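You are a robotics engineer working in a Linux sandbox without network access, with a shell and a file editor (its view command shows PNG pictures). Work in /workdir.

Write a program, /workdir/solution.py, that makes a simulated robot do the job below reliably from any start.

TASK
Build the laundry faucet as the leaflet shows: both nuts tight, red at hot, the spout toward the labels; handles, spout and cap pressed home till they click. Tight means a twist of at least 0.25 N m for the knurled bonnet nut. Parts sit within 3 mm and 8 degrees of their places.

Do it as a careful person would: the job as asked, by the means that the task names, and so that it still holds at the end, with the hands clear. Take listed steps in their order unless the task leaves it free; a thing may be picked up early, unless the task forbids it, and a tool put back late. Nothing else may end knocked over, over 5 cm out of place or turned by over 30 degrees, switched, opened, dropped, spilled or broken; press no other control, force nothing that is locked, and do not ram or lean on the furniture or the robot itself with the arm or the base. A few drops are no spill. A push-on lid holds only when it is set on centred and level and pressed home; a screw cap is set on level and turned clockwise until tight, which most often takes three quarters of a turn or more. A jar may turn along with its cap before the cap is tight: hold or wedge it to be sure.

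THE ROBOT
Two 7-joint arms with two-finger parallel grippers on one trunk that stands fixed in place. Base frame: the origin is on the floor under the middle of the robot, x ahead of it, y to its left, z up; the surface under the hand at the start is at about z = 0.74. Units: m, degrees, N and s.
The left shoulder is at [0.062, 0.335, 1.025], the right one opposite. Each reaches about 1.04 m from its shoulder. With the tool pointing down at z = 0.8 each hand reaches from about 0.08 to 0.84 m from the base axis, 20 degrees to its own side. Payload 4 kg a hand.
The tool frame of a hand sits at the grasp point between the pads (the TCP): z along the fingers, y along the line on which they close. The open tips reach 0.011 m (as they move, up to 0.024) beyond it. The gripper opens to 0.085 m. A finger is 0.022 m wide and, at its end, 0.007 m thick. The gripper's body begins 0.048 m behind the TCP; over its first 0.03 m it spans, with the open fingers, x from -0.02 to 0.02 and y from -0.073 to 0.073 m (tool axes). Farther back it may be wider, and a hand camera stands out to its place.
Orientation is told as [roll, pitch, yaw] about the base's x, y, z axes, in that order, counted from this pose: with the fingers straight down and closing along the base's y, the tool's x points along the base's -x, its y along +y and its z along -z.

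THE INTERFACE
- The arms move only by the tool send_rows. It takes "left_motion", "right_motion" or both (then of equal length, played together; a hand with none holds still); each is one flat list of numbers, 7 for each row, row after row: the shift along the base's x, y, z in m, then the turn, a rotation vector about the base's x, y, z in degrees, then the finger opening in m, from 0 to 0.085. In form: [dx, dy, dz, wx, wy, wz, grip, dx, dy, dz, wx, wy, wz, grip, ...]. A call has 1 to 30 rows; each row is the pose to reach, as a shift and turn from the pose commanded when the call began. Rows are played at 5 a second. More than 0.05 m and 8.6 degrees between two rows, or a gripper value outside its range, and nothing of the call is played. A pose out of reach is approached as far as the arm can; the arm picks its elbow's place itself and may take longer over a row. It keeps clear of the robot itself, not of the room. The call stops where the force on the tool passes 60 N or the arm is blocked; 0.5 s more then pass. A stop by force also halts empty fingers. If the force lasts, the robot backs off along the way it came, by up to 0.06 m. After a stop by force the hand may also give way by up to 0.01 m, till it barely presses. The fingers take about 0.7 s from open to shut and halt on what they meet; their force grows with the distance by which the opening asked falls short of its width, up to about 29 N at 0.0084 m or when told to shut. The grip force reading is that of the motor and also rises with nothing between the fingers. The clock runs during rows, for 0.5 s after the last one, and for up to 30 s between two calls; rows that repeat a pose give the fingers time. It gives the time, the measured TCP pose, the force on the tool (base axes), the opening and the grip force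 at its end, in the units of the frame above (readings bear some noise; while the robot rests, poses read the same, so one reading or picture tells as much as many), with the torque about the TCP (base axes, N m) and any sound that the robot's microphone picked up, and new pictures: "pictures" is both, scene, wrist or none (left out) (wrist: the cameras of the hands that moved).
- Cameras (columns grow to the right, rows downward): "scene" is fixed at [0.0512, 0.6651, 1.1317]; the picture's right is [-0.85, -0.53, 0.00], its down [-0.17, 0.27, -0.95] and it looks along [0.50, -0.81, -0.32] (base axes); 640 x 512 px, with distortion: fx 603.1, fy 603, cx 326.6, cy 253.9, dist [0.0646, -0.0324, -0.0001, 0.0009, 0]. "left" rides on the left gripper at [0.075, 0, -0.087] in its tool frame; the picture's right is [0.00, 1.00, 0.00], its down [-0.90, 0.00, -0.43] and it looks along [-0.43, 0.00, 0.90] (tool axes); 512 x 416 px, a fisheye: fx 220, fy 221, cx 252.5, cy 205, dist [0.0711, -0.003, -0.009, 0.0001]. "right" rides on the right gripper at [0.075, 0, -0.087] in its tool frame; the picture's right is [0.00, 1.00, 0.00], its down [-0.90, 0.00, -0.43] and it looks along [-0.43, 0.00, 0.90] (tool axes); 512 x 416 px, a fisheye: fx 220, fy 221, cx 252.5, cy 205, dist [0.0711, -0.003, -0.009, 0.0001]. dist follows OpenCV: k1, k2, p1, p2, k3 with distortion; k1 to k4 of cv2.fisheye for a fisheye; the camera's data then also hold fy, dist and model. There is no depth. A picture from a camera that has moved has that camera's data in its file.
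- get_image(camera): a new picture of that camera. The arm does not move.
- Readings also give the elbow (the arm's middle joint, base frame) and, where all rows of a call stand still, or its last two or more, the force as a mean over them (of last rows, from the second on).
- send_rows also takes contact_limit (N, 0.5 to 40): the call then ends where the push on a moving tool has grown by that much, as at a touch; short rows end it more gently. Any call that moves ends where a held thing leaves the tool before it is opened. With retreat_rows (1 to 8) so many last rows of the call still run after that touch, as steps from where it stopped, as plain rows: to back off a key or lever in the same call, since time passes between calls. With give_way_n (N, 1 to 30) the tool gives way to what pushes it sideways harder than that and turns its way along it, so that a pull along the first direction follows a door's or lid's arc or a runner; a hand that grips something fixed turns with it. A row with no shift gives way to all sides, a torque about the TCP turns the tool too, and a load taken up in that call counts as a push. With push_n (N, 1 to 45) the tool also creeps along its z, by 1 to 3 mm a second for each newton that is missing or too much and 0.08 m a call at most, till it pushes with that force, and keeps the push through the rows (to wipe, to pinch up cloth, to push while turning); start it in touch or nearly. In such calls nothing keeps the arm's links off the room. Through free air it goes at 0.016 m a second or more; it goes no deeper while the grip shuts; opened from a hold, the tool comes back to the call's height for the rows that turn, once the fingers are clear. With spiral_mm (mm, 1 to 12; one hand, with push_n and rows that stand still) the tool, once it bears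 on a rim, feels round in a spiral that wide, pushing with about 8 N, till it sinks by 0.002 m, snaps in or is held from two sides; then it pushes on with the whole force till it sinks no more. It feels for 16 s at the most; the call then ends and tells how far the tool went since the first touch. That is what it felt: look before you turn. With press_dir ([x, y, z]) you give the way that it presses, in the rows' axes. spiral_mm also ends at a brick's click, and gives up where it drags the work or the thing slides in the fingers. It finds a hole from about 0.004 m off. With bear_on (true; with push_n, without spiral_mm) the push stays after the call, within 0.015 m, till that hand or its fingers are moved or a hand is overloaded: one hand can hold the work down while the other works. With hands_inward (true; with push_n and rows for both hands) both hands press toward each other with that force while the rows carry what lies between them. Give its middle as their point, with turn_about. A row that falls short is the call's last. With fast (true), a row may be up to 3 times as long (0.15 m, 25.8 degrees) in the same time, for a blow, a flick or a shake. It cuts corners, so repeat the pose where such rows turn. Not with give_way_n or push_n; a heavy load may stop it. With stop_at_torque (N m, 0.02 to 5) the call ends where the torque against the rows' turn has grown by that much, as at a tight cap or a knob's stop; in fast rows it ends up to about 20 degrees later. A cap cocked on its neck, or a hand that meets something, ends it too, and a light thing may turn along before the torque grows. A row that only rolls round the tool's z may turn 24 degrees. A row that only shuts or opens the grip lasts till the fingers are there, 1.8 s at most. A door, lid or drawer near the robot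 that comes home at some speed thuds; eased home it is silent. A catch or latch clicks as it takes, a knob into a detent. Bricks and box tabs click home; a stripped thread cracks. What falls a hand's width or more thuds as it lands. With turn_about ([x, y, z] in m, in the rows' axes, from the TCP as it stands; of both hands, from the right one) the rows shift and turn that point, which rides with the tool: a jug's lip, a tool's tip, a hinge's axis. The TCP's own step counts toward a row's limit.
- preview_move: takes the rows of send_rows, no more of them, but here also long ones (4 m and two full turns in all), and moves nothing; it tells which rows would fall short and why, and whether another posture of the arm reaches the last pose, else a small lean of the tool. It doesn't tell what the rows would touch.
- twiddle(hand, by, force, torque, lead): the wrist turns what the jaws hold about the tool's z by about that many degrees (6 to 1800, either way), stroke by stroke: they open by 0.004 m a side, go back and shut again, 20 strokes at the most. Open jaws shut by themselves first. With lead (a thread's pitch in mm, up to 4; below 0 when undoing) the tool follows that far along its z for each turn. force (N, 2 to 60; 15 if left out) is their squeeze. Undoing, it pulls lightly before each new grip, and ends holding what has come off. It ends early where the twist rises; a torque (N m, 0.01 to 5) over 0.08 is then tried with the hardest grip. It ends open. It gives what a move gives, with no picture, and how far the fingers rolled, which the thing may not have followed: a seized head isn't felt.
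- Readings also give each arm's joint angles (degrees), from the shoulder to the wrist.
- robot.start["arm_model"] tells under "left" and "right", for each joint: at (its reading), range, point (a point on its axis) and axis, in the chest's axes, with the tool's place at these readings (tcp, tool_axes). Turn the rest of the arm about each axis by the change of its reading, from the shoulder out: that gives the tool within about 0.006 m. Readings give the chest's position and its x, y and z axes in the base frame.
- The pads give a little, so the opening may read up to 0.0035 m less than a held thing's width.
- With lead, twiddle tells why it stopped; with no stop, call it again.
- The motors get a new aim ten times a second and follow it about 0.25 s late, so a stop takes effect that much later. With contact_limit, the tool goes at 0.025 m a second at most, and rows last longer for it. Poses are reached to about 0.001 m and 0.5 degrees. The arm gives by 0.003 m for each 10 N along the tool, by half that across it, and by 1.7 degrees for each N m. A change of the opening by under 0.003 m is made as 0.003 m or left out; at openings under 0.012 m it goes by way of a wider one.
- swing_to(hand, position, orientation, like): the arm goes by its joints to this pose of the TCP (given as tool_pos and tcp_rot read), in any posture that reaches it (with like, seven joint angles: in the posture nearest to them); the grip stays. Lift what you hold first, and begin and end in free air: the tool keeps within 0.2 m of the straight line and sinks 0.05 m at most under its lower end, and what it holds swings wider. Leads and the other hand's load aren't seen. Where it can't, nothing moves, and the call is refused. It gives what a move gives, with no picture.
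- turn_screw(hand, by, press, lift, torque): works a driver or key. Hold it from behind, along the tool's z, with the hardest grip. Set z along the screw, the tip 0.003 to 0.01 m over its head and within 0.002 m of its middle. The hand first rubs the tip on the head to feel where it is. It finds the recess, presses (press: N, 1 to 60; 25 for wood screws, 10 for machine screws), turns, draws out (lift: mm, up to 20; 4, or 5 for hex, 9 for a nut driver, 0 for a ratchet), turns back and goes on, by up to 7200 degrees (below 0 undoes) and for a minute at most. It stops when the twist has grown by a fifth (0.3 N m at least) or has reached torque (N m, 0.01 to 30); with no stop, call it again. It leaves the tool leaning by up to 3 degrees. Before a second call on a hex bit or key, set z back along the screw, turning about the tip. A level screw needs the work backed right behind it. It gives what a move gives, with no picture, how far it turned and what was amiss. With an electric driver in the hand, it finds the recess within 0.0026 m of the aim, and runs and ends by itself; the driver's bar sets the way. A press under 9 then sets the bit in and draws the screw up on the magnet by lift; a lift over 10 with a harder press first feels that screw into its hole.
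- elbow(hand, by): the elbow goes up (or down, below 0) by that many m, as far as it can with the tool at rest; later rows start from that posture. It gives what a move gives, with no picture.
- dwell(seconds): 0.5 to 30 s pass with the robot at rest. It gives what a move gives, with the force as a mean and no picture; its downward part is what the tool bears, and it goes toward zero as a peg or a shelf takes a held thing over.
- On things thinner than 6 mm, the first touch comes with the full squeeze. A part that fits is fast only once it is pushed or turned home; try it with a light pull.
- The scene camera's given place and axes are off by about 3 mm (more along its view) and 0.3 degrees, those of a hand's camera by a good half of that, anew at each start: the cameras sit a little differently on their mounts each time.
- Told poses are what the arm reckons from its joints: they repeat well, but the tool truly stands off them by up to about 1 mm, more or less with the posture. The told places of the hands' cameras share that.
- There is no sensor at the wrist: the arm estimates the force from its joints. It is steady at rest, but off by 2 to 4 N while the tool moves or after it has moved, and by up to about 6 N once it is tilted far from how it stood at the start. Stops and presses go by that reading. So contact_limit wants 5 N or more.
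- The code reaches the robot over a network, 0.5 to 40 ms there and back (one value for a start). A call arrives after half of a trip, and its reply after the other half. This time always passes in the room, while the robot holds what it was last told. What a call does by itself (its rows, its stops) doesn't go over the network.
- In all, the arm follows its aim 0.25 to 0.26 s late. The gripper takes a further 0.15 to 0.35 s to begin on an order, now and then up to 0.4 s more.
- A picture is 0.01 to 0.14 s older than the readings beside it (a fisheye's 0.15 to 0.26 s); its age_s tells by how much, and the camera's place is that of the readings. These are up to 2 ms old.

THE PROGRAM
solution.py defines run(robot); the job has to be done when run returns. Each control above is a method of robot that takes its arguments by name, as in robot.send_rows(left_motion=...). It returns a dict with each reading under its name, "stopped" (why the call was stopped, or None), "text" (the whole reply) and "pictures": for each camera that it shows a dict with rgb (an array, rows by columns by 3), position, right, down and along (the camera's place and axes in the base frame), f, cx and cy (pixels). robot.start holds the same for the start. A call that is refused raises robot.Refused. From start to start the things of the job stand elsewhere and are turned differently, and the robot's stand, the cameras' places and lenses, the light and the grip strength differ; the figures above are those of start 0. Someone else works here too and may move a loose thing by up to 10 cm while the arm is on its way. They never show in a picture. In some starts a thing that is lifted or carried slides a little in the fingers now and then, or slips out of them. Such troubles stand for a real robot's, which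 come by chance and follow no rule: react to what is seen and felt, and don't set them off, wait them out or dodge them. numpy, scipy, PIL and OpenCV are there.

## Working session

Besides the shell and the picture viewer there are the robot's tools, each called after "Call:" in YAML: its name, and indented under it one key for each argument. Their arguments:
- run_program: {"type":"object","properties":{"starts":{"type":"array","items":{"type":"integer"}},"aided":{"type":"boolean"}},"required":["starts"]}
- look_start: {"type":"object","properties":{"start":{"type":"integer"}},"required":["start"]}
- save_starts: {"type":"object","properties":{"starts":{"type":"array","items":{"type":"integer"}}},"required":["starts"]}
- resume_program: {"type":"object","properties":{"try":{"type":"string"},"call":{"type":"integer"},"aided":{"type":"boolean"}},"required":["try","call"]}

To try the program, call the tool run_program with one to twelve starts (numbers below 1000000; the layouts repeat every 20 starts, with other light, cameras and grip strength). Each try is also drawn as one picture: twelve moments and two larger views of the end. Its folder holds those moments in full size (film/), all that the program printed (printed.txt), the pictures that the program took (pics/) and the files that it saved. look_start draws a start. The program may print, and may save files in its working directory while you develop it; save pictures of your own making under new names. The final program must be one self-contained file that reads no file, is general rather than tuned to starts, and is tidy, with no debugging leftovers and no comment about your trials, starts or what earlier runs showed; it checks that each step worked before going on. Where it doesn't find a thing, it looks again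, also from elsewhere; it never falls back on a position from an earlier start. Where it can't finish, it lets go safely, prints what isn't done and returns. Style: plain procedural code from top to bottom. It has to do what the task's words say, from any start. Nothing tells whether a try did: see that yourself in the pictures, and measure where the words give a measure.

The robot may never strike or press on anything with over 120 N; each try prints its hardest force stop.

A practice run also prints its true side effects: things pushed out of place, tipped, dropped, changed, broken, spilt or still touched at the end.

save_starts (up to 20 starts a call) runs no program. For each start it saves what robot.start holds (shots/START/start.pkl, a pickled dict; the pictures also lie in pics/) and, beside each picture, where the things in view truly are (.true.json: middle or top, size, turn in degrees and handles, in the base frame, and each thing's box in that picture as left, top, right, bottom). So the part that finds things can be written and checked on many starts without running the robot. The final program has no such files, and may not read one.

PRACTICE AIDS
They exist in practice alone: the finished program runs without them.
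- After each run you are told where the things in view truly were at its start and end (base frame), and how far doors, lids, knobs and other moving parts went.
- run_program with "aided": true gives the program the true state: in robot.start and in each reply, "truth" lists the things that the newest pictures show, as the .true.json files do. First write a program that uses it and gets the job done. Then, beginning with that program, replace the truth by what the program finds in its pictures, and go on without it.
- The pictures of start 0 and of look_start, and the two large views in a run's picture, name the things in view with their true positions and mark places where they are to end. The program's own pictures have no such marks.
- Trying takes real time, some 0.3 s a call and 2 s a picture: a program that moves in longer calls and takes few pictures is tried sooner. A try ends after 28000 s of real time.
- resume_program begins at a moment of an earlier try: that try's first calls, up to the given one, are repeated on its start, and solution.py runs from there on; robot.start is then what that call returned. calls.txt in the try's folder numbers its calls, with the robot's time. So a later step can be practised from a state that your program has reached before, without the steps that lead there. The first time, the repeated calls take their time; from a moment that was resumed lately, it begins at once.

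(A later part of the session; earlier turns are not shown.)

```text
   t30.9 l [ 399.7  339.7 1029.8] e [-0.3 -0.3 -0.2] [-0.3, -0.3, 89.9] F [-1.7, 0.9, 0.6] w 0.0552  
   t33.2 r [500.5 -74.1 999.1] e [ 0.5  0.9 -0.9] [-0.2, -0.1, -90.0] F [-0.7, 0.9, -0.6] w 0.0852  
   t35.6 r [ 520.4 -375.3 1000.3] e [ 0.4 -0.3  0.3] [-0.1, 0.0, -89.9] F [-0.4, 1.5, -0.2] w 0.0852  
   t37.0 r [ 519.8 -374.7  930.1] e [-0.2  0.3  0.1] [-0.1, 0.0, -89.9] F [0.8, 0.9, 0.6] w 0.0852  
   t39.3 r [ 273.4 -231.9  865.3] e [-0.6 -0.9  0.3] [0.0, 0.0, -89.9] F [0.0, -0.5, 0.1] w 0.0552  
   t40.7 r [ 277.2 -291.4  865.4] e [ 0.2 -0.4  0.4] [0.0, 0.0, -89.9] F [-1.0, 0.8, -0.2] w 0.0552  
   t42.0 r [ 340.5 -253.   864.4] e [ 0.5  0.  -0.6] [-0.1, 0.0, -89.9] F [-1.1, -0.4, 0.2] w 0.0552  
   t43.4 r [ 409.6 -234.1  865.2] e [ 0.6 -0.1  0.2] [-0.1, 0.0, -89.9] F [-1.0, -0.7, -0.4] w 0.0552  
   t45.1 r [ 475.8 -360.6  864.8] e [-0.2 -0.6 -0.2] [-0.1, 0.0, -89.9] F [-0.1, 0.5, -0.8] w 0.0552  
   t46.6 r [ 479.1 -229.6  865.1] e [0.1 0.4 0.1] [-0.1, 0.0, -89.9] F [0.2, 0.6, 0.0] w 0.0552  
   t47.9 r [ 479.  -229.7  999.9] e [-0.   0.3 -0.1] [0.1, 0.1, -89.9] F [0.3, 0.7, -0.6] w 0.0552  
   t49.3 r [ 399.3 -340.  1030.4] e [-0.7  0.   0.4] [0.3, 0.2, -90.0] F [-0.1, -0.6, 0.0] w 0.0552

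start 25: the program ran to its end; ended at 41 s after 44 calls; force stops 0; side effects: none; picture: runs/008_start25/film.png
truly, at the start (base frame, m): faucet body middle [0.479, 0.052, 0.776], turned 63.0 degrees; rubber valve seat middle [0.338, 0.397, 0.748], turned -99.0 degrees; valve cartridge middle [0.402, 0.387, 0.764], turned -99.0 degrees; red index plug middle [0.326, -0.201, 0.752], turned -80.0 degrees; rubber valve seat middle [0.325, 0.313, 0.748], turned -99.0 degrees; valve cartridge middle [0.39, 0.303, 0.764], turned -99.0 degrees; blue index plug middle [0.337, -0.26, 0.752], turned -80.0 degrees; spout collar middle [0.53, -0.175, 0.753], turned -80.0 degrees; breaker float middle [0.461, -0.187, 0.755], turned -80.0 degrees; knurled bonnet nut middle [0.47, 0.377, 0.752], turned -99.0 degrees; faucet handle middle [0.544, 0.365, 0.758], turned -99.0 degrees; knurled bonnet nut middle [0.457, 0.293, 0.752], turned -99.0 degrees; faucet handle middle [0.531, 0.281, 0.758], turned -99.0 degrees; swing spout middle [0.482, -0.315, 0.786], turned -80.0 degrees; breaker cap middle [0.395, -0.214, 0.76], turned -80.0 degrees; teal valve tray middle [0.437, 0.346, 0.746], turned -99.0 degrees
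truly, at the end (base frame, m): faucet body middle [0.479, 0.052, 0.776], turned 63.0 degrees; rubber valve seat middle [0.338, 0.397, 0.748], turned -99.0 degrees; valve cartridge middle [0.402, 0.387, 0.764], turned -99.0 degrees; red index plug middle [0.326, -0.201, 0.752], turned -80.0 degrees; rubber valve seat middle [0.325, 0.313, 0.748], turned -99.0 degrees; valve cartridge middle [0.39, 0.303, 0.764], turned -99.0 degrees; blue index plug middle [0.337, -0.26, 0.752], turned -80.0 degrees; spout collar middle [0.53, -0.175, 0.753], turned -80.0 degrees; breaker float middle [0.461, -0.187, 0.755], turned -80.0 degrees; knurled bonnet nut middle [0.47, 0.377, 0.752], turned -99.0 degrees; faucet handle middle [0.544, 0.365, 0.758], turned -99.0 degrees; knurled bonnet nut middle [0.457, 0.293, 0.752], turned -99.0 degrees; faucet handle middle [0.531, 0.281, 0.758], turned -99.0 degrees; swing spout middle [0.482, -0.315, 0.786], turned -80.0 degrees; breaker cap middle [0.395, -0.214, 0.76], turned -80.0 degrees; teal valve tray middle [0.437, 0.346, 0.746], turned -99.0 degrees
   t9.4 l [ 500.2   74.4 1000.3] e [ 0.2 -0.6  0.3] [0.0, -0.4, 89.9] F [-1.8, -0.2, 0.5] w 0.0851  
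   t11.9 l [519.8 375.1 999.7] e [-0.2  0.1 -0.3] [0.3, 0.4, 89.8] F [-1.8, 0.2, 1.6] w 0.0851  
   t13.3 l [519.4 375.7 929.7] e [-0.6  0.7 -0.3] [0.1, 0.1, 90.4] F [-2.9, -0.2, 0.5] w 0.0851  
   t15.3 l [324.9 388.1 820.3] e [-0.1  0.1  0.3] [0.0, 0.1, 89.9] F [-1.7, 0.7, 1.3] w 0.0553  
   t16.6 l [390.3 377.9 820.5] e [ 0.3 -0.1  0.5] [0.1, 0.1, 89.9] F [-2.5, 0.5, 1.2] w 0.0553  
   t18.0 l [456.9 367.5 820.1] e [-0.1 -0.5  0.1] [0.1, 0.1, 89.9] F [-3.0, -0.3, 1.2] w 0.0553  
   t19.4 l [530.7 355.9 819.5] e [-0.3 -0.1 -0.5] [0.1, 0.1, 89.9] F [-2.3, 0.2, -0.2] w 0.0553  
   t21.0 l [ 530.4  356.3 1000.2] e [-0.6  0.3  0.2] [-0.1, 0.2, 89.9] F [-1.0, -0.5, -0.8] w 0.0553  
   t22.3 l [ 399.5  340.5 1030.3] e [-0.5  0.5  0.3] [-0.2, 0.1, 89.9] F [-1.2, 0.0, 1.2] w 0.0553  
   t24.6 r [499.8 -74.5 999.9] e [-0.2  0.5 -0.1] [0.0, -0.1, -90.0] F [-2.2, -2.4, -0.4] w 0.0851  
   t27.1 r [ 519.9 -375.2  999.4] e [-0.1 -0.2 -0.6] [0.1, 0.2, -89.9] F [-2.1, -1.0, -1.7] w 0.0851  
   t28.5 r [ 520.  -375.8  930.2] e [ 0.  -0.8  0.2] [0.1, 0.2, -89.9] F [-0.1, -1.4, -1.5] w 0.0851  
   t30.7 r [ 325.9 -276.3  864.9] e [-0.1 -0.3 -0.1] [0.1, 0.1, -89.9] F [0.9, -1.3, -0.9] w 0.0553  
   t32.0 r [ 337.  -334.8  865.5] e [0.  0.2 0.5] [0.0, 0.2, -89.9] F [-1.4, -2.8, -0.8] w 0.0553  
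   t33.4 r [ 394.7 -288.5  864.6] e [-0.3  0.5 -0.4] [0.0, 0.1, -89.9] F [-0.5, -2.4, -0.2] w 0.0553  
   t34.8 r [ 460.7 -261.9  864.4] e [-0.3  0.1 -0.6] [0.0, 0.1, -89.9] F [-1.7, -1.3, 0.0] w 0.0553  
   t36.6 r [ 542.8 -379.8  864.8] e [-0.2 -0.8 -0.2] [0.1, -0.1, -90.0] F [-2.4, -2.1, 2.0] w 0.0553  
   t38.1 r [ 530.1 -249.8  865.3] e [0.1 0.2 0.3] [0.1, -0.2, -90.0] F [-0.8, -1.8, 0.0] w 0.0553  
   t39.3 r [ 530.4 -250.1 1000.5] e [ 0.4 -0.1  0.5] [0.3, -0.1, -90.0] F [-0.2, -0.9, -1.2] w 0.0553  
   t41.4 r [ 400.2 -340.  1030.3] e [0.2 0.  0.3] [0.1, -0.1, -90.0] F [-0.5, -1.4, 1.0] w 0.0553

start 26: the program ran to its end; ended at 42 s after 44 calls; force stops 0; side effects: none; picture: runs/008_start26/film.png
truly, at the start (base frame, m): faucet body middle [0.448, -0.01, 0.776], turned 128.0 degrees; rubber valve seat middle [0.406, 0.347, 0.748], turned -98.0 degrees; valve cartridge middle [0.471, 0.338, 0.764], turned -98.0 degrees; red index plug middle [0.387, -0.265, 0.752], turned -89.0 degrees; rubber valve seat middle [0.394, 0.263, 0.748], turned -98.0 degrees; valve cartridge middle [0.458, 0.254, 0.764], turned -98.0 degrees; blue index plug middle [0.387, -0.325, 0.752], turned -89.0 degrees; spout collar middle [0.592, -0.272, 0.753], turned -89.0 degrees; breaker float middle [0.522, -0.273, 0.755], turned -89.0 degrees; knurled bonnet nut middle [0.538, 0.328, 0.752], turned -98.0 degrees; faucet handle middle [0.612, 0.317, 0.758], turned -98.0 degrees; knurled bonnet nut middle [0.525, 0.244, 0.752], turned -98.0 degrees; faucet handle middle [0.6, 0.233, 0.758], turned -98.0 degrees; swing spout middle [0.521, -0.403, 0.786], turned -89.0 degrees; breaker cap middle [0.452, -0.289, 0.76], turned -89.0 degrees; teal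 spout tray middle [0.492, -0.333, 0.757], turned -89.0 degrees
truly, at the end (base frame, m): faucet body middle [0.448, -0.01, 0.776], turned 128.0 degrees; rubber valve seat middle [0.406, 0.347, 0.748], turned -98.0 degrees; valve cartridge middle [0.471, 0.338, 0.764], turned -98.0 degrees; red index plug middle [0.387, -0.265, 0.752], turned -89.0 degrees; rubber valve seat middle [0.394, 0.263, 0.748], turned -98.0 degrees; valve cartridge middle [0.458, 0.254, 0.764], turned -98.0 degrees; blue index plug middle [0.387, -0.325, 0.752], turned -89.0 degrees; spout collar middle [0.592, -0.272, 0.753], turned -89.0 degrees; breaker float middle [0.522, -0.273, 0.755], turned -89.0 degrees; knurled bonnet nut middle [0.538, 0.328, 0.752], turned -98.0 degrees; faucet handle middle [0.612, 0.317, 0.758], turned -98.0 degrees; knurled bonnet nut middle [0.525, 0.244, 0.752], turned -98.0 degrees; faucet handle middle [0.6, 0.233, 0.758], turned -98.0 degrees; swing spout middle [0.521, -0.403, 0.786], turned -89.0 degrees; breaker cap middle [0.452, -0.289, 0.76], turned -89.0 degrees; teal spout tray middle [0.492, -0.333, 0.757], turned -89.0 degrees
   t9.0 l [500.2  74.4 999.6] e [ 0.2 -0.6 -0.4] [-0.2, 0.0, 90.3] F [-0.6, -0.1, -0.7] w 0.0852  
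   t11.4 l [ 519.4  375.4 1000.3] e [-0.6  0.4  0.3] [0.0, -0.2, 89.7] F [-0.1, -1.3, 0.1] w 0.0852  
   t12.7 l [519.8 375.5 929.9] e [-0.2  0.5 -0.1] [0.0, -0.2, 89.7] F [-0.7, -1.2, 0.6] w 0.0852  
   t14.5 l [393.6 337.9 820.2] e [-0.4 -0.1  0.2] [-0.1, 0.1, 89.9] F [-0.2, 0.0, 0.2] w 0.0552  
   t15.9 l [457.6 329.3 819.7] e [-0.4  0.3 -0.3] [0.0, 0.1, 89.9] F [-1.5, -0.5, -0.4] w 0.0552  
   t17.2 l [524.8 318.6 819.9] e [-0.2 -0.4 -0.1] [0.0, 0.1, 89.9] F [-1.2, -0.1, -2.0] w 0.0552  
   t18.6 l [599.7 308.3 820. ] e [-0.3  0.3  0. ] [0.0, 0.2, 89.9] F [-0.3, 0.2, 0.2] w 0.0552  
   t20.9 l [601.  307.5 998.9] e [ 1.  -0.5 -1.1] [0.0, -0.3, 90.3] F [-0.5, -1.0, -2.1] w 0.0552  
   t23.1 l [ 400.7  339.9 1029.7] e [ 0.7 -0.1 -0.3] [0.1, -0.2, 90.2] F [0.5, 1.1, -0.5] w 0.0552  
   t25.4 r [499.6 -74.2 999.3] e [-0.4  0.8 -0.7] [-0.1, -0.1, -89.9] F [-1.4, 1.3, -1.4] w 0.0852  
   t27.8 r [ 519.5 -375.5 1000.3] e [-0.5 -0.5  0.3] [0.1, 0.1, -90.2] F [-2.8, -0.4, 0.0] w 0.0852  
   t29.2 r [ 519.9 -375.3  930. ] e [-0.1 -0.3  0. ] [0.0, 0.1, -90.2] F [-2.5, 1.5, -1.2] w 0.0852  
   t30.9 r [ 387.2 -340.5  865.1] e [ 0.2 -0.5  0.1] [0.1, 0.0, -89.8] F [-2.4, 1.3, 0.2] w 0.0552  
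   t32.3 r [ 386.9 -399.8  865.2] e [-0.1  0.2  0.2] [0.0, 0.1, -89.7] F [-2.9, 1.2, -1.0] w 0.0552  
   t33.6 r [ 452.2 -363.9  864.6] e [ 0.2  0.1 -0.4] [0.0, 0.0, -89.7] F [-1.8, 2.3, -0.9] w 0.0552  
   t35.4 r [ 583.2 -477.6  865.3] e [ 0.2 -0.6  0.3] [0.1, 0.0, -90.2] F [-3.1, 2.0, -1.0] w 0.0552  
   t37.1 r [ 521.8 -348.2  865. ] e [-0.2 -0.2  0. ] [0.1, 0.0, -90.2] F [-2.4, -0.2, 0.1] w 0.0552  
   t38.5 r [ 592.1 -347.   865.1] e [0.1 0.  0.1] [0.1, 0.0, -90.2] F [-2.2, 2.5, -0.9] w 0.0552  
   t39.6 r [ 592.4 -347.1 1000.2] e [ 0.4 -0.1  0.2] [0.2, 0.0, -90.2] F [-1.3, 1.2, -1.6] w 0.0552  
   t41.9 r [ 401.  -340.4 1030.7] e [ 1.  -0.4  0.7] [0.1, 0.0, -90.2] F [-0.5, 0.5, -1.1] w 0.0552

start 28: the program ran to its end; ended at 42 s after 44 calls; force stops 0; side effects: none; picture: runs/008_start28/film.png
truly, at the start (base frame, m): faucet body middle [0.615, 0.089, 0.776], turned -158.0 degrees; rubber valve seat middle [0.498, 0.446, 0.748], turned -93.0 degrees; valve cartridge middle [0.563, 0.443, 0.764], turned -93.0 degrees; red index plug middle [0.474, -0.181, 0.752], turned -87.0 degrees; rubber valve seat middle [0.494, 0.361, 0.748], turned -93.0 degrees; valve cartridge middle [0.558, 0.358, 0.764], turned -93.0 degrees; blue index plug middle [0.477, -0.241, 0.752], turned -87.0 degrees; spout collar middle [0.68, -0.182, 0.753], turned -87.0 degrees; breaker float middle [0.61, -0.185, 0.755], turned -87.0 degrees; knurled bonnet nut middle [0.631, 0.439, 0.752], turned -93.0 degrees; faucet handle middle [0.706, 0.435, 0.758], turned -93.0 degrees; knurled bonnet nut middle [0.626, 0.354, 0.752], turned -93.0 degrees; faucet handle middle [0.701, 0.35, 0.758], turned -93.0 degrees; swing spout middle [0.613, -0.315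, 0.786], turned -87.0 degrees; breaker cap middle [0.54, -0.203, 0.76], turned -87.0 degrees; teal valve tray middle [0.601, 0.405, 0.746], turned -93.0 degrees
truly, at the end (base frame, m): faucet body middle [0.615, 0.089, 0.776], turned -158.0 degrees; rubber valve seat middle [0.498, 0.446, 0.748], turned -93.0 degrees; valve cartridge middle [0.563, 0.443, 0.764], turned -93.0 degrees; red index plug middle [0.474, -0.181, 0.752], turned -87.0 degrees; rubber valve seat middle [0.494, 0.361, 0.748], turned -93.0 degrees; valve cartridge middle [0.558, 0.358, 0.764], turned -93.0 degrees; blue index plug middle [0.477, -0.241, 0.752], turned -87.0 degrees; spout collar middle [0.68, -0.182, 0.753], turned -87.0 degrees; breaker float middle [0.61, -0.185, 0.755], turned -87.0 degrees; knurled bonnet nut middle [0.631, 0.439, 0.752], turned -93.0 degrees; faucet handle middle [0.706, 0.435, 0.758], turned -93.0 degrees; knurled bonnet nut middle [0.626, 0.354, 0.752], turned -93.0 degrees; faucet handle middle [0.701, 0.35, 0.758], turned -93.0 degrees; swing spout middle [0.613, -0.315, 0.786], turned -87.0 degrees; breaker cap middle [0.54, -0.203, 0.76], turned -87.0 degrees; hand towel middle [0.177, -0.582, 0.996], its own corners [[0.358, -0.572, 0.824], [0.008, -0.577, 0.824], [0.0, -0.603, 0.852], [0.343, -0.596, 0.852]], 7% lying open
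   t9.6 l [ 499.5   75.5 1000.2] e [-0.5  0.5  0.2] [0.1, 0.2, 90.3] F [1.6, 1.5, 1.0] w 0.0853  
   t12.0 l [519.6 375.  999.5] e [-0.4  0.  -0.5] [-0.1, -0.2, 90.0] F [1.6, 0.1, -0.3] w 0.0853  
   t13.4 l [519.7 374.8 930.5] e [-0.3 -0.2  0.5] [-0.1, -0.2, 90.0] F [-0.2, -0.4, 0.5] w 0.0853  
   t14.9 l [494.2 435.6 819.7] e [ 0.2 -0.4 -0.3] [-0.1, -0.2, 90.0] F [0.0, -1.5, 1.4] w 0.0552  
   t16.3 l [557.9 433.4 820.1] e [-0.1  0.4  0.1] [0.1, 0.3, 90.0] F [0.4, -0.1, 0.2] w 0.0552  
   t17.7 l [626.  429.1 819.9] e [ 0.   0.1 -0.1] [0.1, 0.3, 90.1] F [1.0, -0.7, 0.8] w 0.0552  
   t19.0 l [700.9 424.5 820.1] e [-0.1 -0.5  0.1] [0.1, 0.3, 90.1] F [0.5, -0.2, 2.0] w 0.0552  
   t20.4 l [701.3 425.1 999.4] e [ 0.3  0.2 -0.6] [-0.1, 0.0, 90.0] F [1.2, 0.3, 0.1] w 0.0552  
   t22.6 l [ 400.   340.5 1030.3] e [0.  0.5 0.3] [-0.2, -0.1, 90.0] F [3.5, 0.4, 0.3] w 0.0552  
   t24.9 r [ 499.7  -74.7 1000. ] e [-0.3  0.3  0. ] [-0.2, 0.0, -89.7] F [-0.1, -0.9, 0.4] w 0.0853  
   t27.3 r [ 520.3 -375.3  999.5] e [ 0.3 -0.3 -0.5] [-0.2, 0.0, -89.8] F [1.1, 1.3, 0.5] w 0.0853  
   t28.6 r [ 519.6 -375.1  929.9] e [-0.4 -0.1 -0.1] [0.1, 0.1, -89.8] F [0.5, -0.8, 1.9] w 0.0853  
   t30.4 r [ 474.1 -255.9  865.1] e [0.1 0.1 0.1] [0.1, 0.1, -89.8] F [0.3, -0.5, 0.4] w 0.0552  
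   t31.8 r [ 476.9 -316.3  865.3] e [-0.1 -0.3  0.3] [0.1, 0.1, -90.3] F [1.2, 0.5, -1.3] w 0.0552  
   t33.2 r [ 540.  -278.1  864.9] e [ 0.  -0.1 -0.1] [0.0, 0.1, -90.3] F [-0.3, -0.7, 1.3] w 0.0552  
   t34.5 r [ 609.9 -260.1  865.2] e [-0.1 -0.1  0.2] [0.1, 0.1, -90.3] F [-0.5, 0.4, 0.2] w 0.0552  
   t36.3 r [ 675.  -388.1  865.2] e [ 0.  -0.1  0.2] [0.2, 0.0, -90.2] F [-0.5, 0.0, 1.1] w 0.0552  
   t37.8 r [ 679.7 -257.1  865.2] e [-0.3 -0.1  0.2] [0.1, 0.0, -90.1] F [1.3, 0.1, 0.7] w 0.0552  
   t39.0 r [ 680.2 -257.4  999.9] e [ 0.2 -0.4 -0.1] [0.3, 0.0, -90.1] F [-0.5, -0.1, 0.2] w 0.0552  
   t41.7 r [ 400.4 -339.7 1030.2] e [0.4 0.3 0.2] [-0.1, -0.1, -90.1] F [0.8, -0.7, 1.1] w 0.0552

start 29: the program ran to its end; ended at 41 s after 44 calls; force stops 0; side effects: none; picture: runs/008_start29/film.png
truly, at the start (base frame, m): faucet body middle [0.461, 0.01, 0.776], turned -9.0 degrees; rubber valve seat middle [0.388, 0.316, 0.748], turned -87.0 degrees; valve cartridge middle [0.453, 0.319, 0.764], turned -87.0 degrees; red index plug middle [0.386, -0.224, 0.752], turned -86.0 degrees; rubber valve seat middle [0.393, 0.231, 0.748], turned -87.0 degrees; valve cartridge middle [0.458, 0.235, 0.764], turned -87.0 degrees; blue index plug middle [0.389, -0.284, 0.752], turned -86.0 degrees; spout collar middle [0.591, -0.221, 0.753], turned -86.0 degrees; breaker float middle [0.521, -0.225, 0.755], turned -86.0 degrees; knurled bonnet nut middle [0.521, 0.323, 0.752], turned -87.0 degrees; faucet handle middle [0.596, 0.327, 0.758], turned -87.0 degrees; knurled bonnet nut middle [0.526, 0.238, 0.752], turned -87.0 degrees; faucet handle middle [0.6, 0.242, 0.758], turned -87.0 degrees; swing spout middle [0.527, -0.355, 0.786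], turned -86.0 degrees; breaker cap middle [0.452, -0.244, 0.76], turned -86.0 degrees; teal valve tray middle [0.495, 0.287, 0.746], turned -87.0 degrees
truly, at the end (base frame, m): faucet body middle [0.461, 0.01, 0.776], turned -9.0 degrees; rubber valve seat middle [0.388, 0.316, 0.748], turned -87.0 degrees; valve cartridge middle [0.453, 0.319, 0.764], turned -87.0 degrees; red index plug middle [0.386, -0.224, 0.752], turned -86.0 degrees; rubber valve seat middle [0.393, 0.231, 0.748], turned -87.0 degrees; valve cartridge middle [0.458, 0.235, 0.764], turned -87.0 degrees; blue index plug middle [0.389, -0.284, 0.752], turned -86.0 degrees; spout collar middle [0.591, -0.221, 0.753], turned -86.0 degrees; breaker float middle [0.521, -0.225, 0.755], turned -86.0 degrees; knurled bonnet nut middle [0.521, 0.323, 0.752], turned -87.0 degrees; faucet handle middle [0.596, 0.327, 0.758], turned -87.0 degrees; knurled bonnet nut middle [0.526, 0.238, 0.752], turned -87.0 degrees; faucet handle middle [0.6, 0.242, 0.758], turned -87.0 degrees; swing spout middle [0.527, -0.355, 0.786], turned -86.0 degrees; breaker cap middle [0.452, -0.244, 0.76], turned -86.0 degrees; teal spout tray middle [0.495, -0.287, 0.757], turned -86.0 degrees
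   t9.0 l [499.9  74.9 999.5] e [-0.1 -0.1 -0.5] [0.3, -0.3, 89.9] F [0.2, 0.4, 0.3] w 0.0851  
   t11.3 l [ 520.1  375.8 1000.5] e [0.1 0.8 0.5] [-0.2, 0.1, 90.3] F [-0.2, -0.1, 0.2] w 0.0851  
   t12.7 l [520.5 374.8 930.3] e [ 0.5 -0.2  0.3] [0.1, 0.1, 89.8] F [0.1, 0.2, -0.2] w 0.0851  
   t14.5 l [387.8 390.7 820.9] e [-0.2 -0.3  0.9] [0.1, 0.1, 89.8] F [-0.2, 0.3, 0.4] w 0.055  
   t15.8 l [453.2 394.1 819.8] e [ 0.2  0.1 -0.2] [0.1, 0.1, 89.8] F [-0.5, -0.4, -0.3] w 0.055  
   t17.1 l [520.9 398.  819.8] e [-0.1  0.  -0.2] [0.1, 0.1, 90.2] F [-0.4, -0.6, 0.7] w 0.055  
   t18.5 l [595.6 401.8 819.6] e [-0.4 -0.2 -0.4] [0.1, 0.1, 90.2] F [0.1, -0.3, 1.8] w 0.055  
   t20.8 l [596.4 402.  999.3] e [ 0.5  0.  -0.7] [0.1, 0.1, 90.3] F [0.5, -0.9, 0.1] w 0.055  
   t22.4 l [ 399.1  339.9 1029.6] e [-0.9 -0.1 -0.4] [-0.1, 0.1, 90.3] F [1.1, -0.6, 1.4] w 0.055  
   t24.8 r [ 499.6  -74.7 1000.2] e [-0.4  0.3  0.2] [0.1, 0.0, -89.7] F [3.6, -0.1, -1.4] w 0.0851  
   t27.1 r [ 520.1 -375.4  999.9] e [ 0.1 -0.4 -0.1] [0.0, 0.0, -90.1] F [2.7, 4.1, -0.7] w 0.0851  
   t28.5 r [ 520.2 -375.3  929.9] e [ 0.2 -0.3 -0.1] [-0.1, -0.1, -90.1] F [2.3, 3.3, -2.3] w 0.0851  
   t30.2 r [ 385.9 -298.8  864.6] e [-0.1  0.2 -0.4] [0.0, 0.0, -90.1] F [1.7, -0.4, -1.0] w 0.055  
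   t31.6 r [ 388.8 -359.   864.8] e [-0.2  0.  -0.2] [-0.1, 0.2, -90.0] F [3.5, 1.6, 0.2] w 0.055  
   t32.9 r [ 452.2 -318.7  865. ] e [0.2 0.3 0. ] [-0.1, 0.2, -90.0] F [0.4, -1.0, -0.9] w 0.055  
   t34.3 r [ 521.3 -299.8  864.8] e [ 0.3  0.2 -0.2] [0.0, 0.2, -90.0] F [0.1, 0.6, -0.8] w 0.055  
   t36.0 r [ 589.  -425.8  864.5] e [ 0.   0.2 -0.5] [-0.1, 0.2, -90.0] F [0.9, 2.2, -2.5] w 0.055  
   t37.5 r [ 591.1 -295.7  865.2] e [0.1 0.3 0.2] [-0.1, 0.2, -90.0] F [2.7, 1.6, -1.3] w 0.055  
   t38.7 r [ 591.3 -296.1  999.9] e [ 0.3 -0.1 -0.1] [0.1, 0.2, -90.0] F [-0.2, 2.0, -1.9] w 0.055  
   t41.0 r [ 400.  -339.7 1029.9] e [ 0.   0.3 -0.1] [-0.1, 0.2, -90.0] F [1.3, 2.2, 0.9] w 0.055

start 30: the program ran to its end; ended at 42 s after 44 calls; force stops 0; side effects: none; picture: runs/008_start30/film.png
truly, at the start (base frame, m): faucet body middle [0.403, -0.063, 0.776], turned 16.0 degrees; rubber valve seat middle [0.326, 0.246, 0.748], turned -87.0 degrees; valve cartridge middle [0.391, 0.25, 0.764], turned -87.0 degrees; red index plug middle [0.354, -0.372, 0.752], turned -88.0 degrees; rubber valve seat middle [0.331, 0.161, 0.748], turned -87.0 degrees; valve cartridge middle [0.396, 0.165, 0.764], turned -87.0 degrees; blue index plug middle [0.357, -0.432, 0.752], turned -88.0 degrees; spout collar middle [0.56, -0.373, 0.753], turned -88.0 degrees; breaker float middle [0.49, -0.376, 0.755], turned -88.0 degrees; knurled bonnet nut middle [0.459, 0.253, 0.752], turned -87.0 degrees; faucet handle middle [0.534, 0.257, 0.758], turned -87.0 degrees; knurled bonnet nut middle [0.463, 0.168, 0.752], turned -87.0 degrees; faucet handle middle [0.538, 0.172, 0.758], turned -87.0 degrees; swing spout middle [0.493, -0.506, 0.786], turned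 -88.0 degrees; breaker cap middle [0.42, -0.394, 0.76], turned -88.0 degrees; teal spout tray middle [0.462, -0.437, 0.757], turned -88.0 degrees
truly, at the end (base frame, m): faucet body middle [0.403, -0.063, 0.776], turned 16.0 degrees; rubber valve seat middle [0.326, 0.246, 0.748], turned -87.0 degrees; valve cartridge middle [0.391, 0.25, 0.764], turned -87.0 degrees; red index plug middle [0.354, -0.372, 0.752], turned -88.0 degrees; rubber valve seat middle [0.331, 0.161, 0.748], turned -87.0 degrees; valve cartridge middle [0.396, 0.165, 0.764], turned -87.0 degrees; blue index plug middle [0.357, -0.432, 0.752], turned -88.0 degrees; spout collar middle [0.56, -0.373, 0.753], turned -88.0 degrees; breaker float middle [0.49, -0.376, 0.755], turned -88.0 degrees; knurled bonnet nut middle [0.459, 0.253, 0.752], turned -87.0 degrees; faucet handle middle [0.534, 0.257, 0.758], turned -87.0 degrees; knurled bonnet nut middle [0.463, 0.168, 0.752], turned -87.0 degrees; faucet handle middle [0.538, 0.172, 0.758], turned -87.0 degrees; swing spout middle [0.493, -0.506, 0.786], turned -88.0 degrees; breaker cap middle [0.42, -0.394, 0.76], turned -88.0 degrees; teal spout tray middle [0.462, -0.437, 0.757], turned -88.0 degrees
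   t10.0 l [ 499.7   74.4 1000.4] e [-0.3 -0.6  0.4] [0.0, 0.0, 89.8] F [-1.4, 1.9, 1.5] w 0.0851  
   t12.4 l [519.6 376.  999.8] e [-0.4  1.  -0.2] [0.0, 0.0, 90.3] F [-0.8, 2.4, -0.6] w 0.0851  
   t13.8 l [520.3 374.9 930.1] e [ 0.3 -0.1  0.1] [0.0, 0.0, 90.3] F [0.2, -0.2, 2.5] w 0.0851  
   t16.1 l [326.  320.9 820.7] e [ 0.  -0.1  0.7] [0.0, 0.0, 90.3] F [-0.8, 0.6, -0.2] w 0.0551  
   t17.4 l [391.6 325.2 820.1] e [0.6 0.2 0.1] [0.0, 0.0, 89.8] F [0.5, 0.5, 1.3] w 0.0551  
   t18.8 l [459.4 327.9 820.2] e [ 0.4 -0.1  0.2] [0.0, 0.0, 89.8] F [0.3, 1.0, 0.0] w 0.0551  
   t20.2 l [534.  332.1 819.8] e [ 0.   0.1 -0.2] [0.0, 0.0, 89.8] F [-1.5, 1.3, -0.1] w 0.0551  
   t21.9 l [533.7 332.4 999.9] e [-0.3  0.4 -0.1] [-0.1, 0.0, 89.8] F [-0.3, 0.5, 0.4] w 0.0551  
   t23.3 l [ 399.5  340.  1029.9] e [-0.5  0.  -0.1] [-0.3, 0.0, 89.8] F [0.7, 0.1, 0.0] w 0.0551  
   t25.6 r [ 499.8  -75.2 1000. ] e [-0.2 -0.2  0. ] [-0.1, -0.4, -90.0] F [-1.0, 0.5, -0.2] w 0.0851  
   t28.0 r [ 520.5 -375.2  999.5] e [ 0.5 -0.2 -0.5] [-0.1, 0.2, -90.1] F [-1.1, 0.8, 0.6] w 0.0851  
   t29.5 r [ 520.2 -374.8  929.9] e [ 0.2  0.2 -0.1] [-0.1, 0.2, -90.0] F [-0.9, -0.8, -0.2] w 0.0851  
   t31.5 r [ 354.3 -446.8  864.7] e [ 0.3  0.2 -0.3] [-0.1, 0.1, -90.1] F [0.3, 0.2, -1.2] w 0.0551  
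   t32.9 r [ 357.  -507.   865.1] e [0.  0.  0.1] [-0.1, 0.2, -90.1] F [-1.1, 0.0, -0.4] w 0.0551  
   t34.2 r [ 420.3 -468.4  864.7] e [ 0.3  0.6 -0.3] [0.1, 0.1, -90.0] F [-0.4, -0.4, 0.3] w 0.0551  
   t35.6 r [ 489.7 -450.6  864.7] e [-0.3  0.4 -0.3] [0.1, 0.1, -90.0] F [-2.5, 0.1, -0.2] w 0.0551  
   t37.4 r [ 554.5 -578.2  864.6] e [-0.5 -0.2 -0.4] [0.1, 0.1, -90.0] F [-0.3, 0.5, -0.2] w 0.0551  
   t39.0 r [ 560.1 -447.5  864.9] e [ 0.1  0.5 -0.1] [0.1, -0.1, -90.1] F [-0.2, 0.7, 0.5] w 0.0551  
   t40.4 r [ 559.9 -448.3 1000.2] e [-0.1 -0.4  0.2] [0.2, -0.1, -90.1] F [-1.2, 0.0, -1.6] w 0.0551  
   t42.1 r [ 399.5 -340.4 1030.4] e [-0.5 -0.4  0.4] [0.2, -0.2, -90.0] F [-0.5, 0.5, 0.7] w 0.0551

start 31: the program ran to its end; ended at 40 s after 44 calls; force stops 0; side effects: none; picture: runs/008_start31/film.png
truly, at the start (base frame, m): faucet body middle [0.561, -0.035, 0.776], turned -17.0 degrees; rubber valve seat middle [0.507, 0.313, 0.748], turned -92.0 degrees; valve cartridge middle [0.572, 0.311, 0.764], turned -92.0 degrees; red index plug middle [0.496, -0.254, 0.752], turned -82.0 degrees; rubber valve seat middle [0.505, 0.228, 0.748], turned -92.0 degrees; valve cartridge middle [0.569, 0.226, 0.764], turned -92.0 degrees; blue index plug middle [0.504, -0.313, 0.752], turned -82.0 degrees; spout collar middle [0.7, -0.236, 0.753], turned -82.0 degrees; breaker float middle [0.631, -0.246, 0.755], turned -82.0 degrees; knurled bonnet nut middle [0.64, 0.309, 0.752], turned -92.0 degrees; faucet handle middle [0.715, 0.306, 0.758], turned -92.0 degrees; knurled bonnet nut middle [0.637, 0.224, 0.752], turned -92.0 degrees; faucet handle middle [0.712, 0.222, 0.758], turned -92.0 degrees; swing spout middle [0.646, -0.375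, 0.786], turned -82.0 degrees; breaker cap middle [0.563, -0.27, 0.76], turned -82.0 degrees; teal valve tray middle [0.611, 0.275, 0.746], turned -92.0 degrees
truly, at the end (base frame, m): faucet body middle [0.561, -0.035, 0.776], turned -17.0 degrees; rubber valve seat middle [0.507, 0.313, 0.748], turned -92.0 degrees; valve cartridge middle [0.572, 0.311, 0.764], turned -92.0 degrees; red index plug middle [0.496, -0.254, 0.752], turned -82.0 degrees; rubber valve seat middle [0.505, 0.228, 0.748], turned -92.0 degrees; valve cartridge middle [0.569, 0.226, 0.764], turned -92.0 degrees; blue index plug middle [0.504, -0.313, 0.752], turned -82.0 degrees; spout collar middle [0.7, -0.236, 0.753], turned -82.0 degrees; breaker float middle [0.631, -0.246, 0.755], turned -82.0 degrees; knurled bonnet nut middle [0.64, 0.309, 0.752], turned -92.0 degrees; faucet handle middle [0.715, 0.306, 0.758], turned -92.0 degrees; knurled bonnet nut middle [0.637, 0.224, 0.752], turned -92.0 degrees; faucet handle middle [0.712, 0.222, 0.758], turned -92.0 degrees; swing spout middle [0.646, -0.375, 0.786], turned -82.0 degrees; breaker cap middle [0.563, -0.27, 0.76], turned -82.0 degrees; teal spout tray middle [0.609, -0.309, 0.757], turned -82.0 degrees
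   t9.0 l [500.4  74.9 999.7] e [ 0.4 -0.1 -0.3] [0.3, 0.2, 89.9] F [2.4, 0.3, 0.2] w 0.0851  
   t11.3 l [ 519.9  375.3 1000.1] e [-0.1  0.3  0.1] [-0.2, -0.1, 90.2] F [0.5, -0.3, 0.0] w 0.0851  
   t12.6 l [519.9 374.9 930.4] e [-0.1 -0.1  0.4] [-0.2, -0.1, 90.3] F [1.3, 1.8, 0.3] w 0.0851  
   t14.2 l [504.6 302.6 820.3] e [-0.4 -0.4  0.3] [-0.2, -0.1, 90.3] F [2.2, 1.7, -0.4] w 0.0552  
   t15.5 l [568.8 301.4 819.4] e [-0.2  0.4 -0.6] [0.0, 0.1, 89.9] F [0.3, 1.0, -0.4] w 0.0552  
   t16.8 l [637.6 299.5 820.5] e [0.6 0.5 0.5] [0.0, 0.1, 89.9] F [0.9, 1.2, 0.5] w 0.0552  
   t18.1 l [712.  297.1 820.1] e [0.  0.1 0.1] [0.0, 0.1, 89.9] F [1.5, -0.5, 0.0] w 0.0552  
   t19.5 l [ 711.6  297.2 1000.2] e [-0.4  0.2  0.2] [-0.1, 0.1, 89.9] F [1.2, 0.9, -0.2] w 0.0552  
   t21.7 l [ 399.6  339.8 1030.3] e [-0.4 -0.2  0.3] [-0.3, 0.1, 89.9] F [1.2, 0.0, 1.0] w 0.0552  
   t24.0 r [ 500.4  -74.  1000. ] e [0.4 1.  0. ] [-0.1, 0.0, -90.1] F [0.4, -1.5, 0.5] w 0.0851  
   t26.3 r [ 519.6 -375.3 1000.2] e [-0.4 -0.3  0.2] [-0.1, 0.0, -90.1] F [-0.4, -1.9, -1.3] w 0.0851  
   t27.6 r [ 520.3 -375.5  929.8] e [ 0.3 -0.5 -0.2] [-0.1, 0.0, -90.1] F [-1.0, -0.5, -1.9] w 0.0851  
   t29.0 r [ 496.3 -329.5  865. ] e [ 0.3 -0.5  0. ] [-0.1, 0.0, -90.1] F [0.0, 0.6, 1.1] w 0.0552  
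   t30.3 r [ 504.1 -388.2  865.1] e [ 0.1 -0.2  0.1] [0.0, -0.1, -89.9] F [-1.8, -0.4, -1.8] w 0.0552  
   t31.6 r [ 563.  -344.6  865.1] e [0.  0.4 0.1] [-0.1, -0.1, -89.9] F [-2.0, -0.6, -0.1] w 0.0552  
   t32.9 r [ 631.2 -320.5  865. ] e [0.2 0.5 0. ] [-0.1, -0.1, -89.9] F [2.1, 0.2, -1.0] w 0.0552  
   t34.6 r [ 707.4 -442.6  864.8] e [-0.6 -0.6 -0.2] [-0.1, -0.1, -89.9] F [-0.4, -0.5, -0.3] w 0.0552  
   t36.1 r [ 699.9 -311.1  865. ] e [-0.1 -0.1  0. ] [0.0, -0.1, -89.9] F [0.6, 0.2, -0.5] w 0.0552  
   t37.7 r [ 700.6 -311.1 1000.8] e [ 0.6 -0.1  0.8] [0.2, -0.1, -89.8] F [-0.6, 0.4, 1.0] w 0.0552  
   t40.4 r [ 400.4 -340.3 1029.8] e [ 0.4 -0.3 -0.2] [0.2, 0.0, -89.9] F [1.3, -0.2, -0.3] w 0.0552

start 33: the program ran to its end; ended at 42 s after 44 calls; force stops 0; side effects: none; picture: runs/008_start33/film.png
truly, at the start (base frame, m): faucet body middle [0.595, -0.057, 0.776], turned 87.0 degrees; rubber valve seat middle [0.476, 0.31, 0.748], turned -90.0 degrees; valve cartridge middle [0.541, 0.309, 0.764], turned -90.0 degrees; red index plug middle [0.477, -0.327, 0.752], turned -82.0 degrees; rubber valve seat middle [0.475, 0.225, 0.748], turned -90.0 degrees; valve cartridge middle [0.54, 0.224, 0.764], turned -90.0 degrees; blue index plug middle [0.486, -0.386, 0.752], turned -82.0 degrees; spout collar middle [0.682, -0.307, 0.753], turned -82.0 degrees; breaker float middle [0.612, -0.317, 0.755], turned -82.0 degrees; knurled bonnet nut middle [0.609, 0.309, 0.752], turned -90.0 degrees; faucet handle middle [0.684, 0.309, 0.758], turned -90.0 degrees; knurled bonnet nut middle [0.608, 0.224, 0.752], turned -90.0 degrees; faucet handle middle [0.683, 0.224, 0.758], turned -90.0 degrees; swing spout middle [0.629, -0.446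, 0.786], turned -82.0 degrees; breaker cap middle [0.545, -0.342, 0.76], turned -82.0 degrees; teal valve tray middle [0.581, 0.274, 0.746], turned -90.0 degrees
truly, at the end (base frame, m): faucet body middle [0.595, -0.057, 0.776], turned 87.0 degrees; rubber valve seat middle [0.476, 0.31, 0.748], turned -90.0 degrees; valve cartridge middle [0.541, 0.309, 0.764], turned -90.0 degrees; red index plug middle [0.477, -0.327, 0.752], turned -82.0 degrees; rubber valve seat middle [0.475, 0.225, 0.748], turned -90.0 degrees; valve cartridge middle [0.54, 0.224, 0.764], turned -90.0 degrees; blue index plug middle [0.486, -0.386, 0.752], turned -82.0 degrees; spout collar middle [0.682, -0.307, 0.753], turned -82.0 degrees; breaker float middle [0.612, -0.317, 0.755], turned -82.0 degrees; knurled bonnet nut middle [0.609, 0.309, 0.752], turned -90.0 degrees; faucet handle middle [0.684, 0.309, 0.758], turned -90.0 degrees; knurled bonnet nut middle [0.608, 0.224, 0.752], turned -90.0 degrees; faucet handle middle [0.683, 0.224, 0.758], turned -90.0 degrees; swing spout middle [0.629, -0.446, 0.786], turned -82.0 degrees; breaker cap middle [0.545, -0.342, 0.76], turned -82.0 degrees; teal valve tray middle [0.581, 0.274, 0.746], turned -90.0 degrees
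   t9.6 l [500.2  74.6 999.8] e [ 0.2 -0.4 -0.2] [0.1, 0.0, 90.0] F [0.5, 1.5, 2.0] w 0.0852  
   t12.1 l [519.7 375.2 999.8] e [-0.3  0.2 -0.2] [0.0, -0.1, 90.0] F [1.2, -0.7, 0.2] w 0.0852  
   t13.5 l [520.2 375.5 930.5] e [0.2 0.5 0.5] [0.0, -0.1, 90.0] F [2.1, -0.5, 1.4] w 0.0852  
   t15.3 l [474.8 299.6 820. ] e [-0.2 -0.4  0. ] [0.0, -0.1, 90.0] F [0.8, -0.2, 1.5] w 0.0552  
   t16.7 l [540.2 298.6 820.2] e [ 0.2 -0.4  0.2] [0.0, -0.1, 90.0] F [-0.4, -1.1, 1.5] w 0.0552  
   t18.1 l [607.9 298.5 820.1] e [-0.1 -0.5  0.1] [0.0, -0.1, 90.0] F [1.6, -0.9, 2.1] w 0.0552  
   t19.5 l [682.9 299.  820.2] e [-0.1  0.   0.2] [0.0, -0.2, 90.0] F [1.6, 0.2, -0.2] w 0.0552  
   t20.9 l [ 682.8  298.8 1000.4] e [-0.2 -0.2  0.4] [-0.2, -0.1, 90.0] F [1.1, -0.3, -1.4] w 0.0552  
   t22.8 l [ 399.7  339.9 1029.4] e [-0.3 -0.1 -0.6] [-0.4, 0.1, 90.1] F [0.2, 0.6, 0.2] w 0.0552  
   t25.2 r [ 499.7  -74.7 1000.2] e [-0.3  0.3  0.2] [-0.2, -0.1, -90.0] F [0.1, 0.8, 0.0] w 0.0852  
   t27.6 r [ 520.2 -375.4 1000.1] e [ 0.2 -0.4  0.1] [0.0, 0.0, -90.0] F [0.6, 1.0, -1.2] w 0.0852  
   t29.0 r [ 520.2 -375.4  930. ] e [ 0.2 -0.4  0. ] [0.0, 0.0, -89.9] F [-0.4, 0.2, 0.7] w 0.0852  
   t30.4 r [ 476.8 -402.7  865.1] e [-0.2 -0.7  0.1] [0.0, 0.0, -90.0] F [-1.1, -0.1, 0.1] w 0.0552  
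   t31.8 r [ 485.6 -460.9  864.7] e [-0.4  0.1 -0.3] [0.0, 0.0, -90.0] F [-0.5, -1.8, -1.2] w 0.0552  
   t33.2 r [ 545.2 -416.2  865.1] e [0.2 0.8 0.1] [0.0, 0.0, -89.9] F [-1.1, 0.5, -1.6] w 0.0552  
   t34.6 r [ 612.3 -392.2  865.3] e [ 0.3 -0.2  0.3] [0.0, 0.0, -89.9] F [-0.1, 0.5, -0.8] w 0.0552  
   t36.4 r [ 689.6 -512.4  865.2] e [-0.4 -0.4  0.2] [0.0, 0.0, -89.9] F [1.4, 1.9, 0.0] w 0.0552  
   t38.0 r [ 682.2 -382.   865. ] e [0.2 0.  0. ] [0.0, 0.0, -89.9] F [0.4, 0.4, -2.2] w 0.0552  
   t39.4 r [ 682.  -381.7 1000.4] e [-0.   0.3  0.4] [0.1, 0.0, -89.9] F [-1.4, 1.2, -3.0] w 0.0552  
   t41.5 r [ 399.7 -340.3 1030. ] e [-0.3 -0.3  0. ] [0.1, -0.1, -90.0] F [0.6, 1.1, -0.8] w 0.0552

start 36: the program ran to its end; ended at 41 s after 44 calls; force stops 0; side effects: none; picture: runs/008_start36/film.png
truly, at the start (base frame, m): faucet body middle [0.623, -0.052, 0.776], turned -97.0 degrees; rubber valve seat middle [0.465, 0.315, 0.748], turned -95.0 degrees; valve cartridge middle [0.53, 0.309, 0.764], turned -95.0 degrees; red index plug middle [0.438, -0.293, 0.752], turned -87.0 degrees; rubber valve seat middle [0.458, 0.23, 0.748], turned -95.0 degrees; valve cartridge middle [0.522, 0.224, 0.764], turned -95.0 degrees; blue index plug middle [0.441, -0.353, 0.752], turned -87.0 degrees; spout collar middle [0.643, -0.293, 0.753], turned -87.0 degrees; breaker float middle [0.573, -0.296, 0.755], turned -87.0 degrees; knurled bonnet nut middle [0.598, 0.303, 0.752], turned -95.0 degrees; faucet handle middle [0.673, 0.296, 0.758], turned -95.0 degrees; knurled bonnet nut middle [0.59, 0.218, 0.752], turned -95.0 degrees; faucet handle middle [0.665, 0.211, 0.758], turned -95.0 degrees; swing spout middle [0.578, -0.426, 0.786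], turned -87.0 degrees; breaker cap middle [0.504, -0.315, 0.76], turned -87.0 degrees; teal valve tray middle [0.567, 0.27, 0.746], turned -95.0 degrees
truly, at the end (base frame, m): faucet body middle [0.623, -0.052, 0.776], turned -97.0 degrees; rubber valve seat middle [0.465, 0.315, 0.748], turned -95.0 degrees; valve cartridge middle [0.53, 0.309, 0.764], turned -95.0 degrees; red index plug middle [0.438, -0.293, 0.752], turned -87.0 degrees; rubber valve seat middle [0.458, 0.23, 0.748], turned -95.0 degrees; valve cartridge middle [0.522, 0.224, 0.764], turned -95.0 degrees; blue index plug middle [0.441, -0.353, 0.752], turned -87.0 degrees; spout collar middle [0.643, -0.293, 0.753], turned -87.0 degrees; breaker float middle [0.573, -0.296, 0.755], turned -87.0 degrees; knurled bonnet nut middle [0.598, 0.303, 0.752], turned -95.0 degrees; faucet handle middle [0.673, 0.296, 0.758], turned -95.0 degrees; knurled bonnet nut middle [0.59, 0.218, 0.752], turned -95.0 degrees; faucet handle middle [0.665, 0.211, 0.758], turned -95.0 degrees; swing spout middle [0.578, -0.426, 0.786], turned -87.0 degrees; breaker cap middle [0.504, -0.315, 0.76], turned -87.0 degrees; teal spout tray middle [0.546, -0.358, 0.757], turned -87.0 degrees
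   t9.1 l [499.5  74.8 999.6] e [-0.5 -0.2 -0.4] [0.2, 0.0, 89.9] F [1.8, -0.4, 0.6] w 0.0852  
   t11.4 l [ 519.9  375.4 1000.4] e [-0.1  0.4  0.4] [-0.1, 0.0, 89.9] F [1.5, 0.5, 1.5] w 0.0852  
   t12.8 l [519.9 375.4 929.8] e [-0.1  0.4 -0.2] [-0.1, 0.0, 89.9] F [2.0, 0.6, 1.5] w 0.0852  
   t14.6 l [457.8 304.8 820. ] e [-0.2 -0.2  0. ] [-0.1, 0.0, 89.9] F [1.0, 0.5, 0.5] w 0.0552  
   t15.9 l [522.  298.7 820.1] e [ 0.  -0.3  0.1] [0.1, 0.0, 89.9] F [2.4, -0.6, 0.8] w 0.0552  
   t17.3 l [590.4 293.  819.5] e [ 0.4  0.  -0.5] [0.1, 0.0, 89.9] F [1.6, 0.2, 1.3] w 0.0552  
   t18.6 l [664.8 286.  819.8] e [-0.2  0.  -0.2] [0.1, 0.0, 90.0] F [0.1, 0.9, 1.3] w 0.0552  
   t20.2 l [ 664.8  285.8 1000.6] e [-0.2 -0.2  0.6] [0.0, 0.0, 90.0] F [0.2, -0.5, 0.0] w 0.0552  
   t22.2 l [ 399.5  340.  1029.8] e [-0.5  0.  -0.2] [-0.1, 0.0, 90.0] F [2.1, -0.2, 0.1] w 0.0552  
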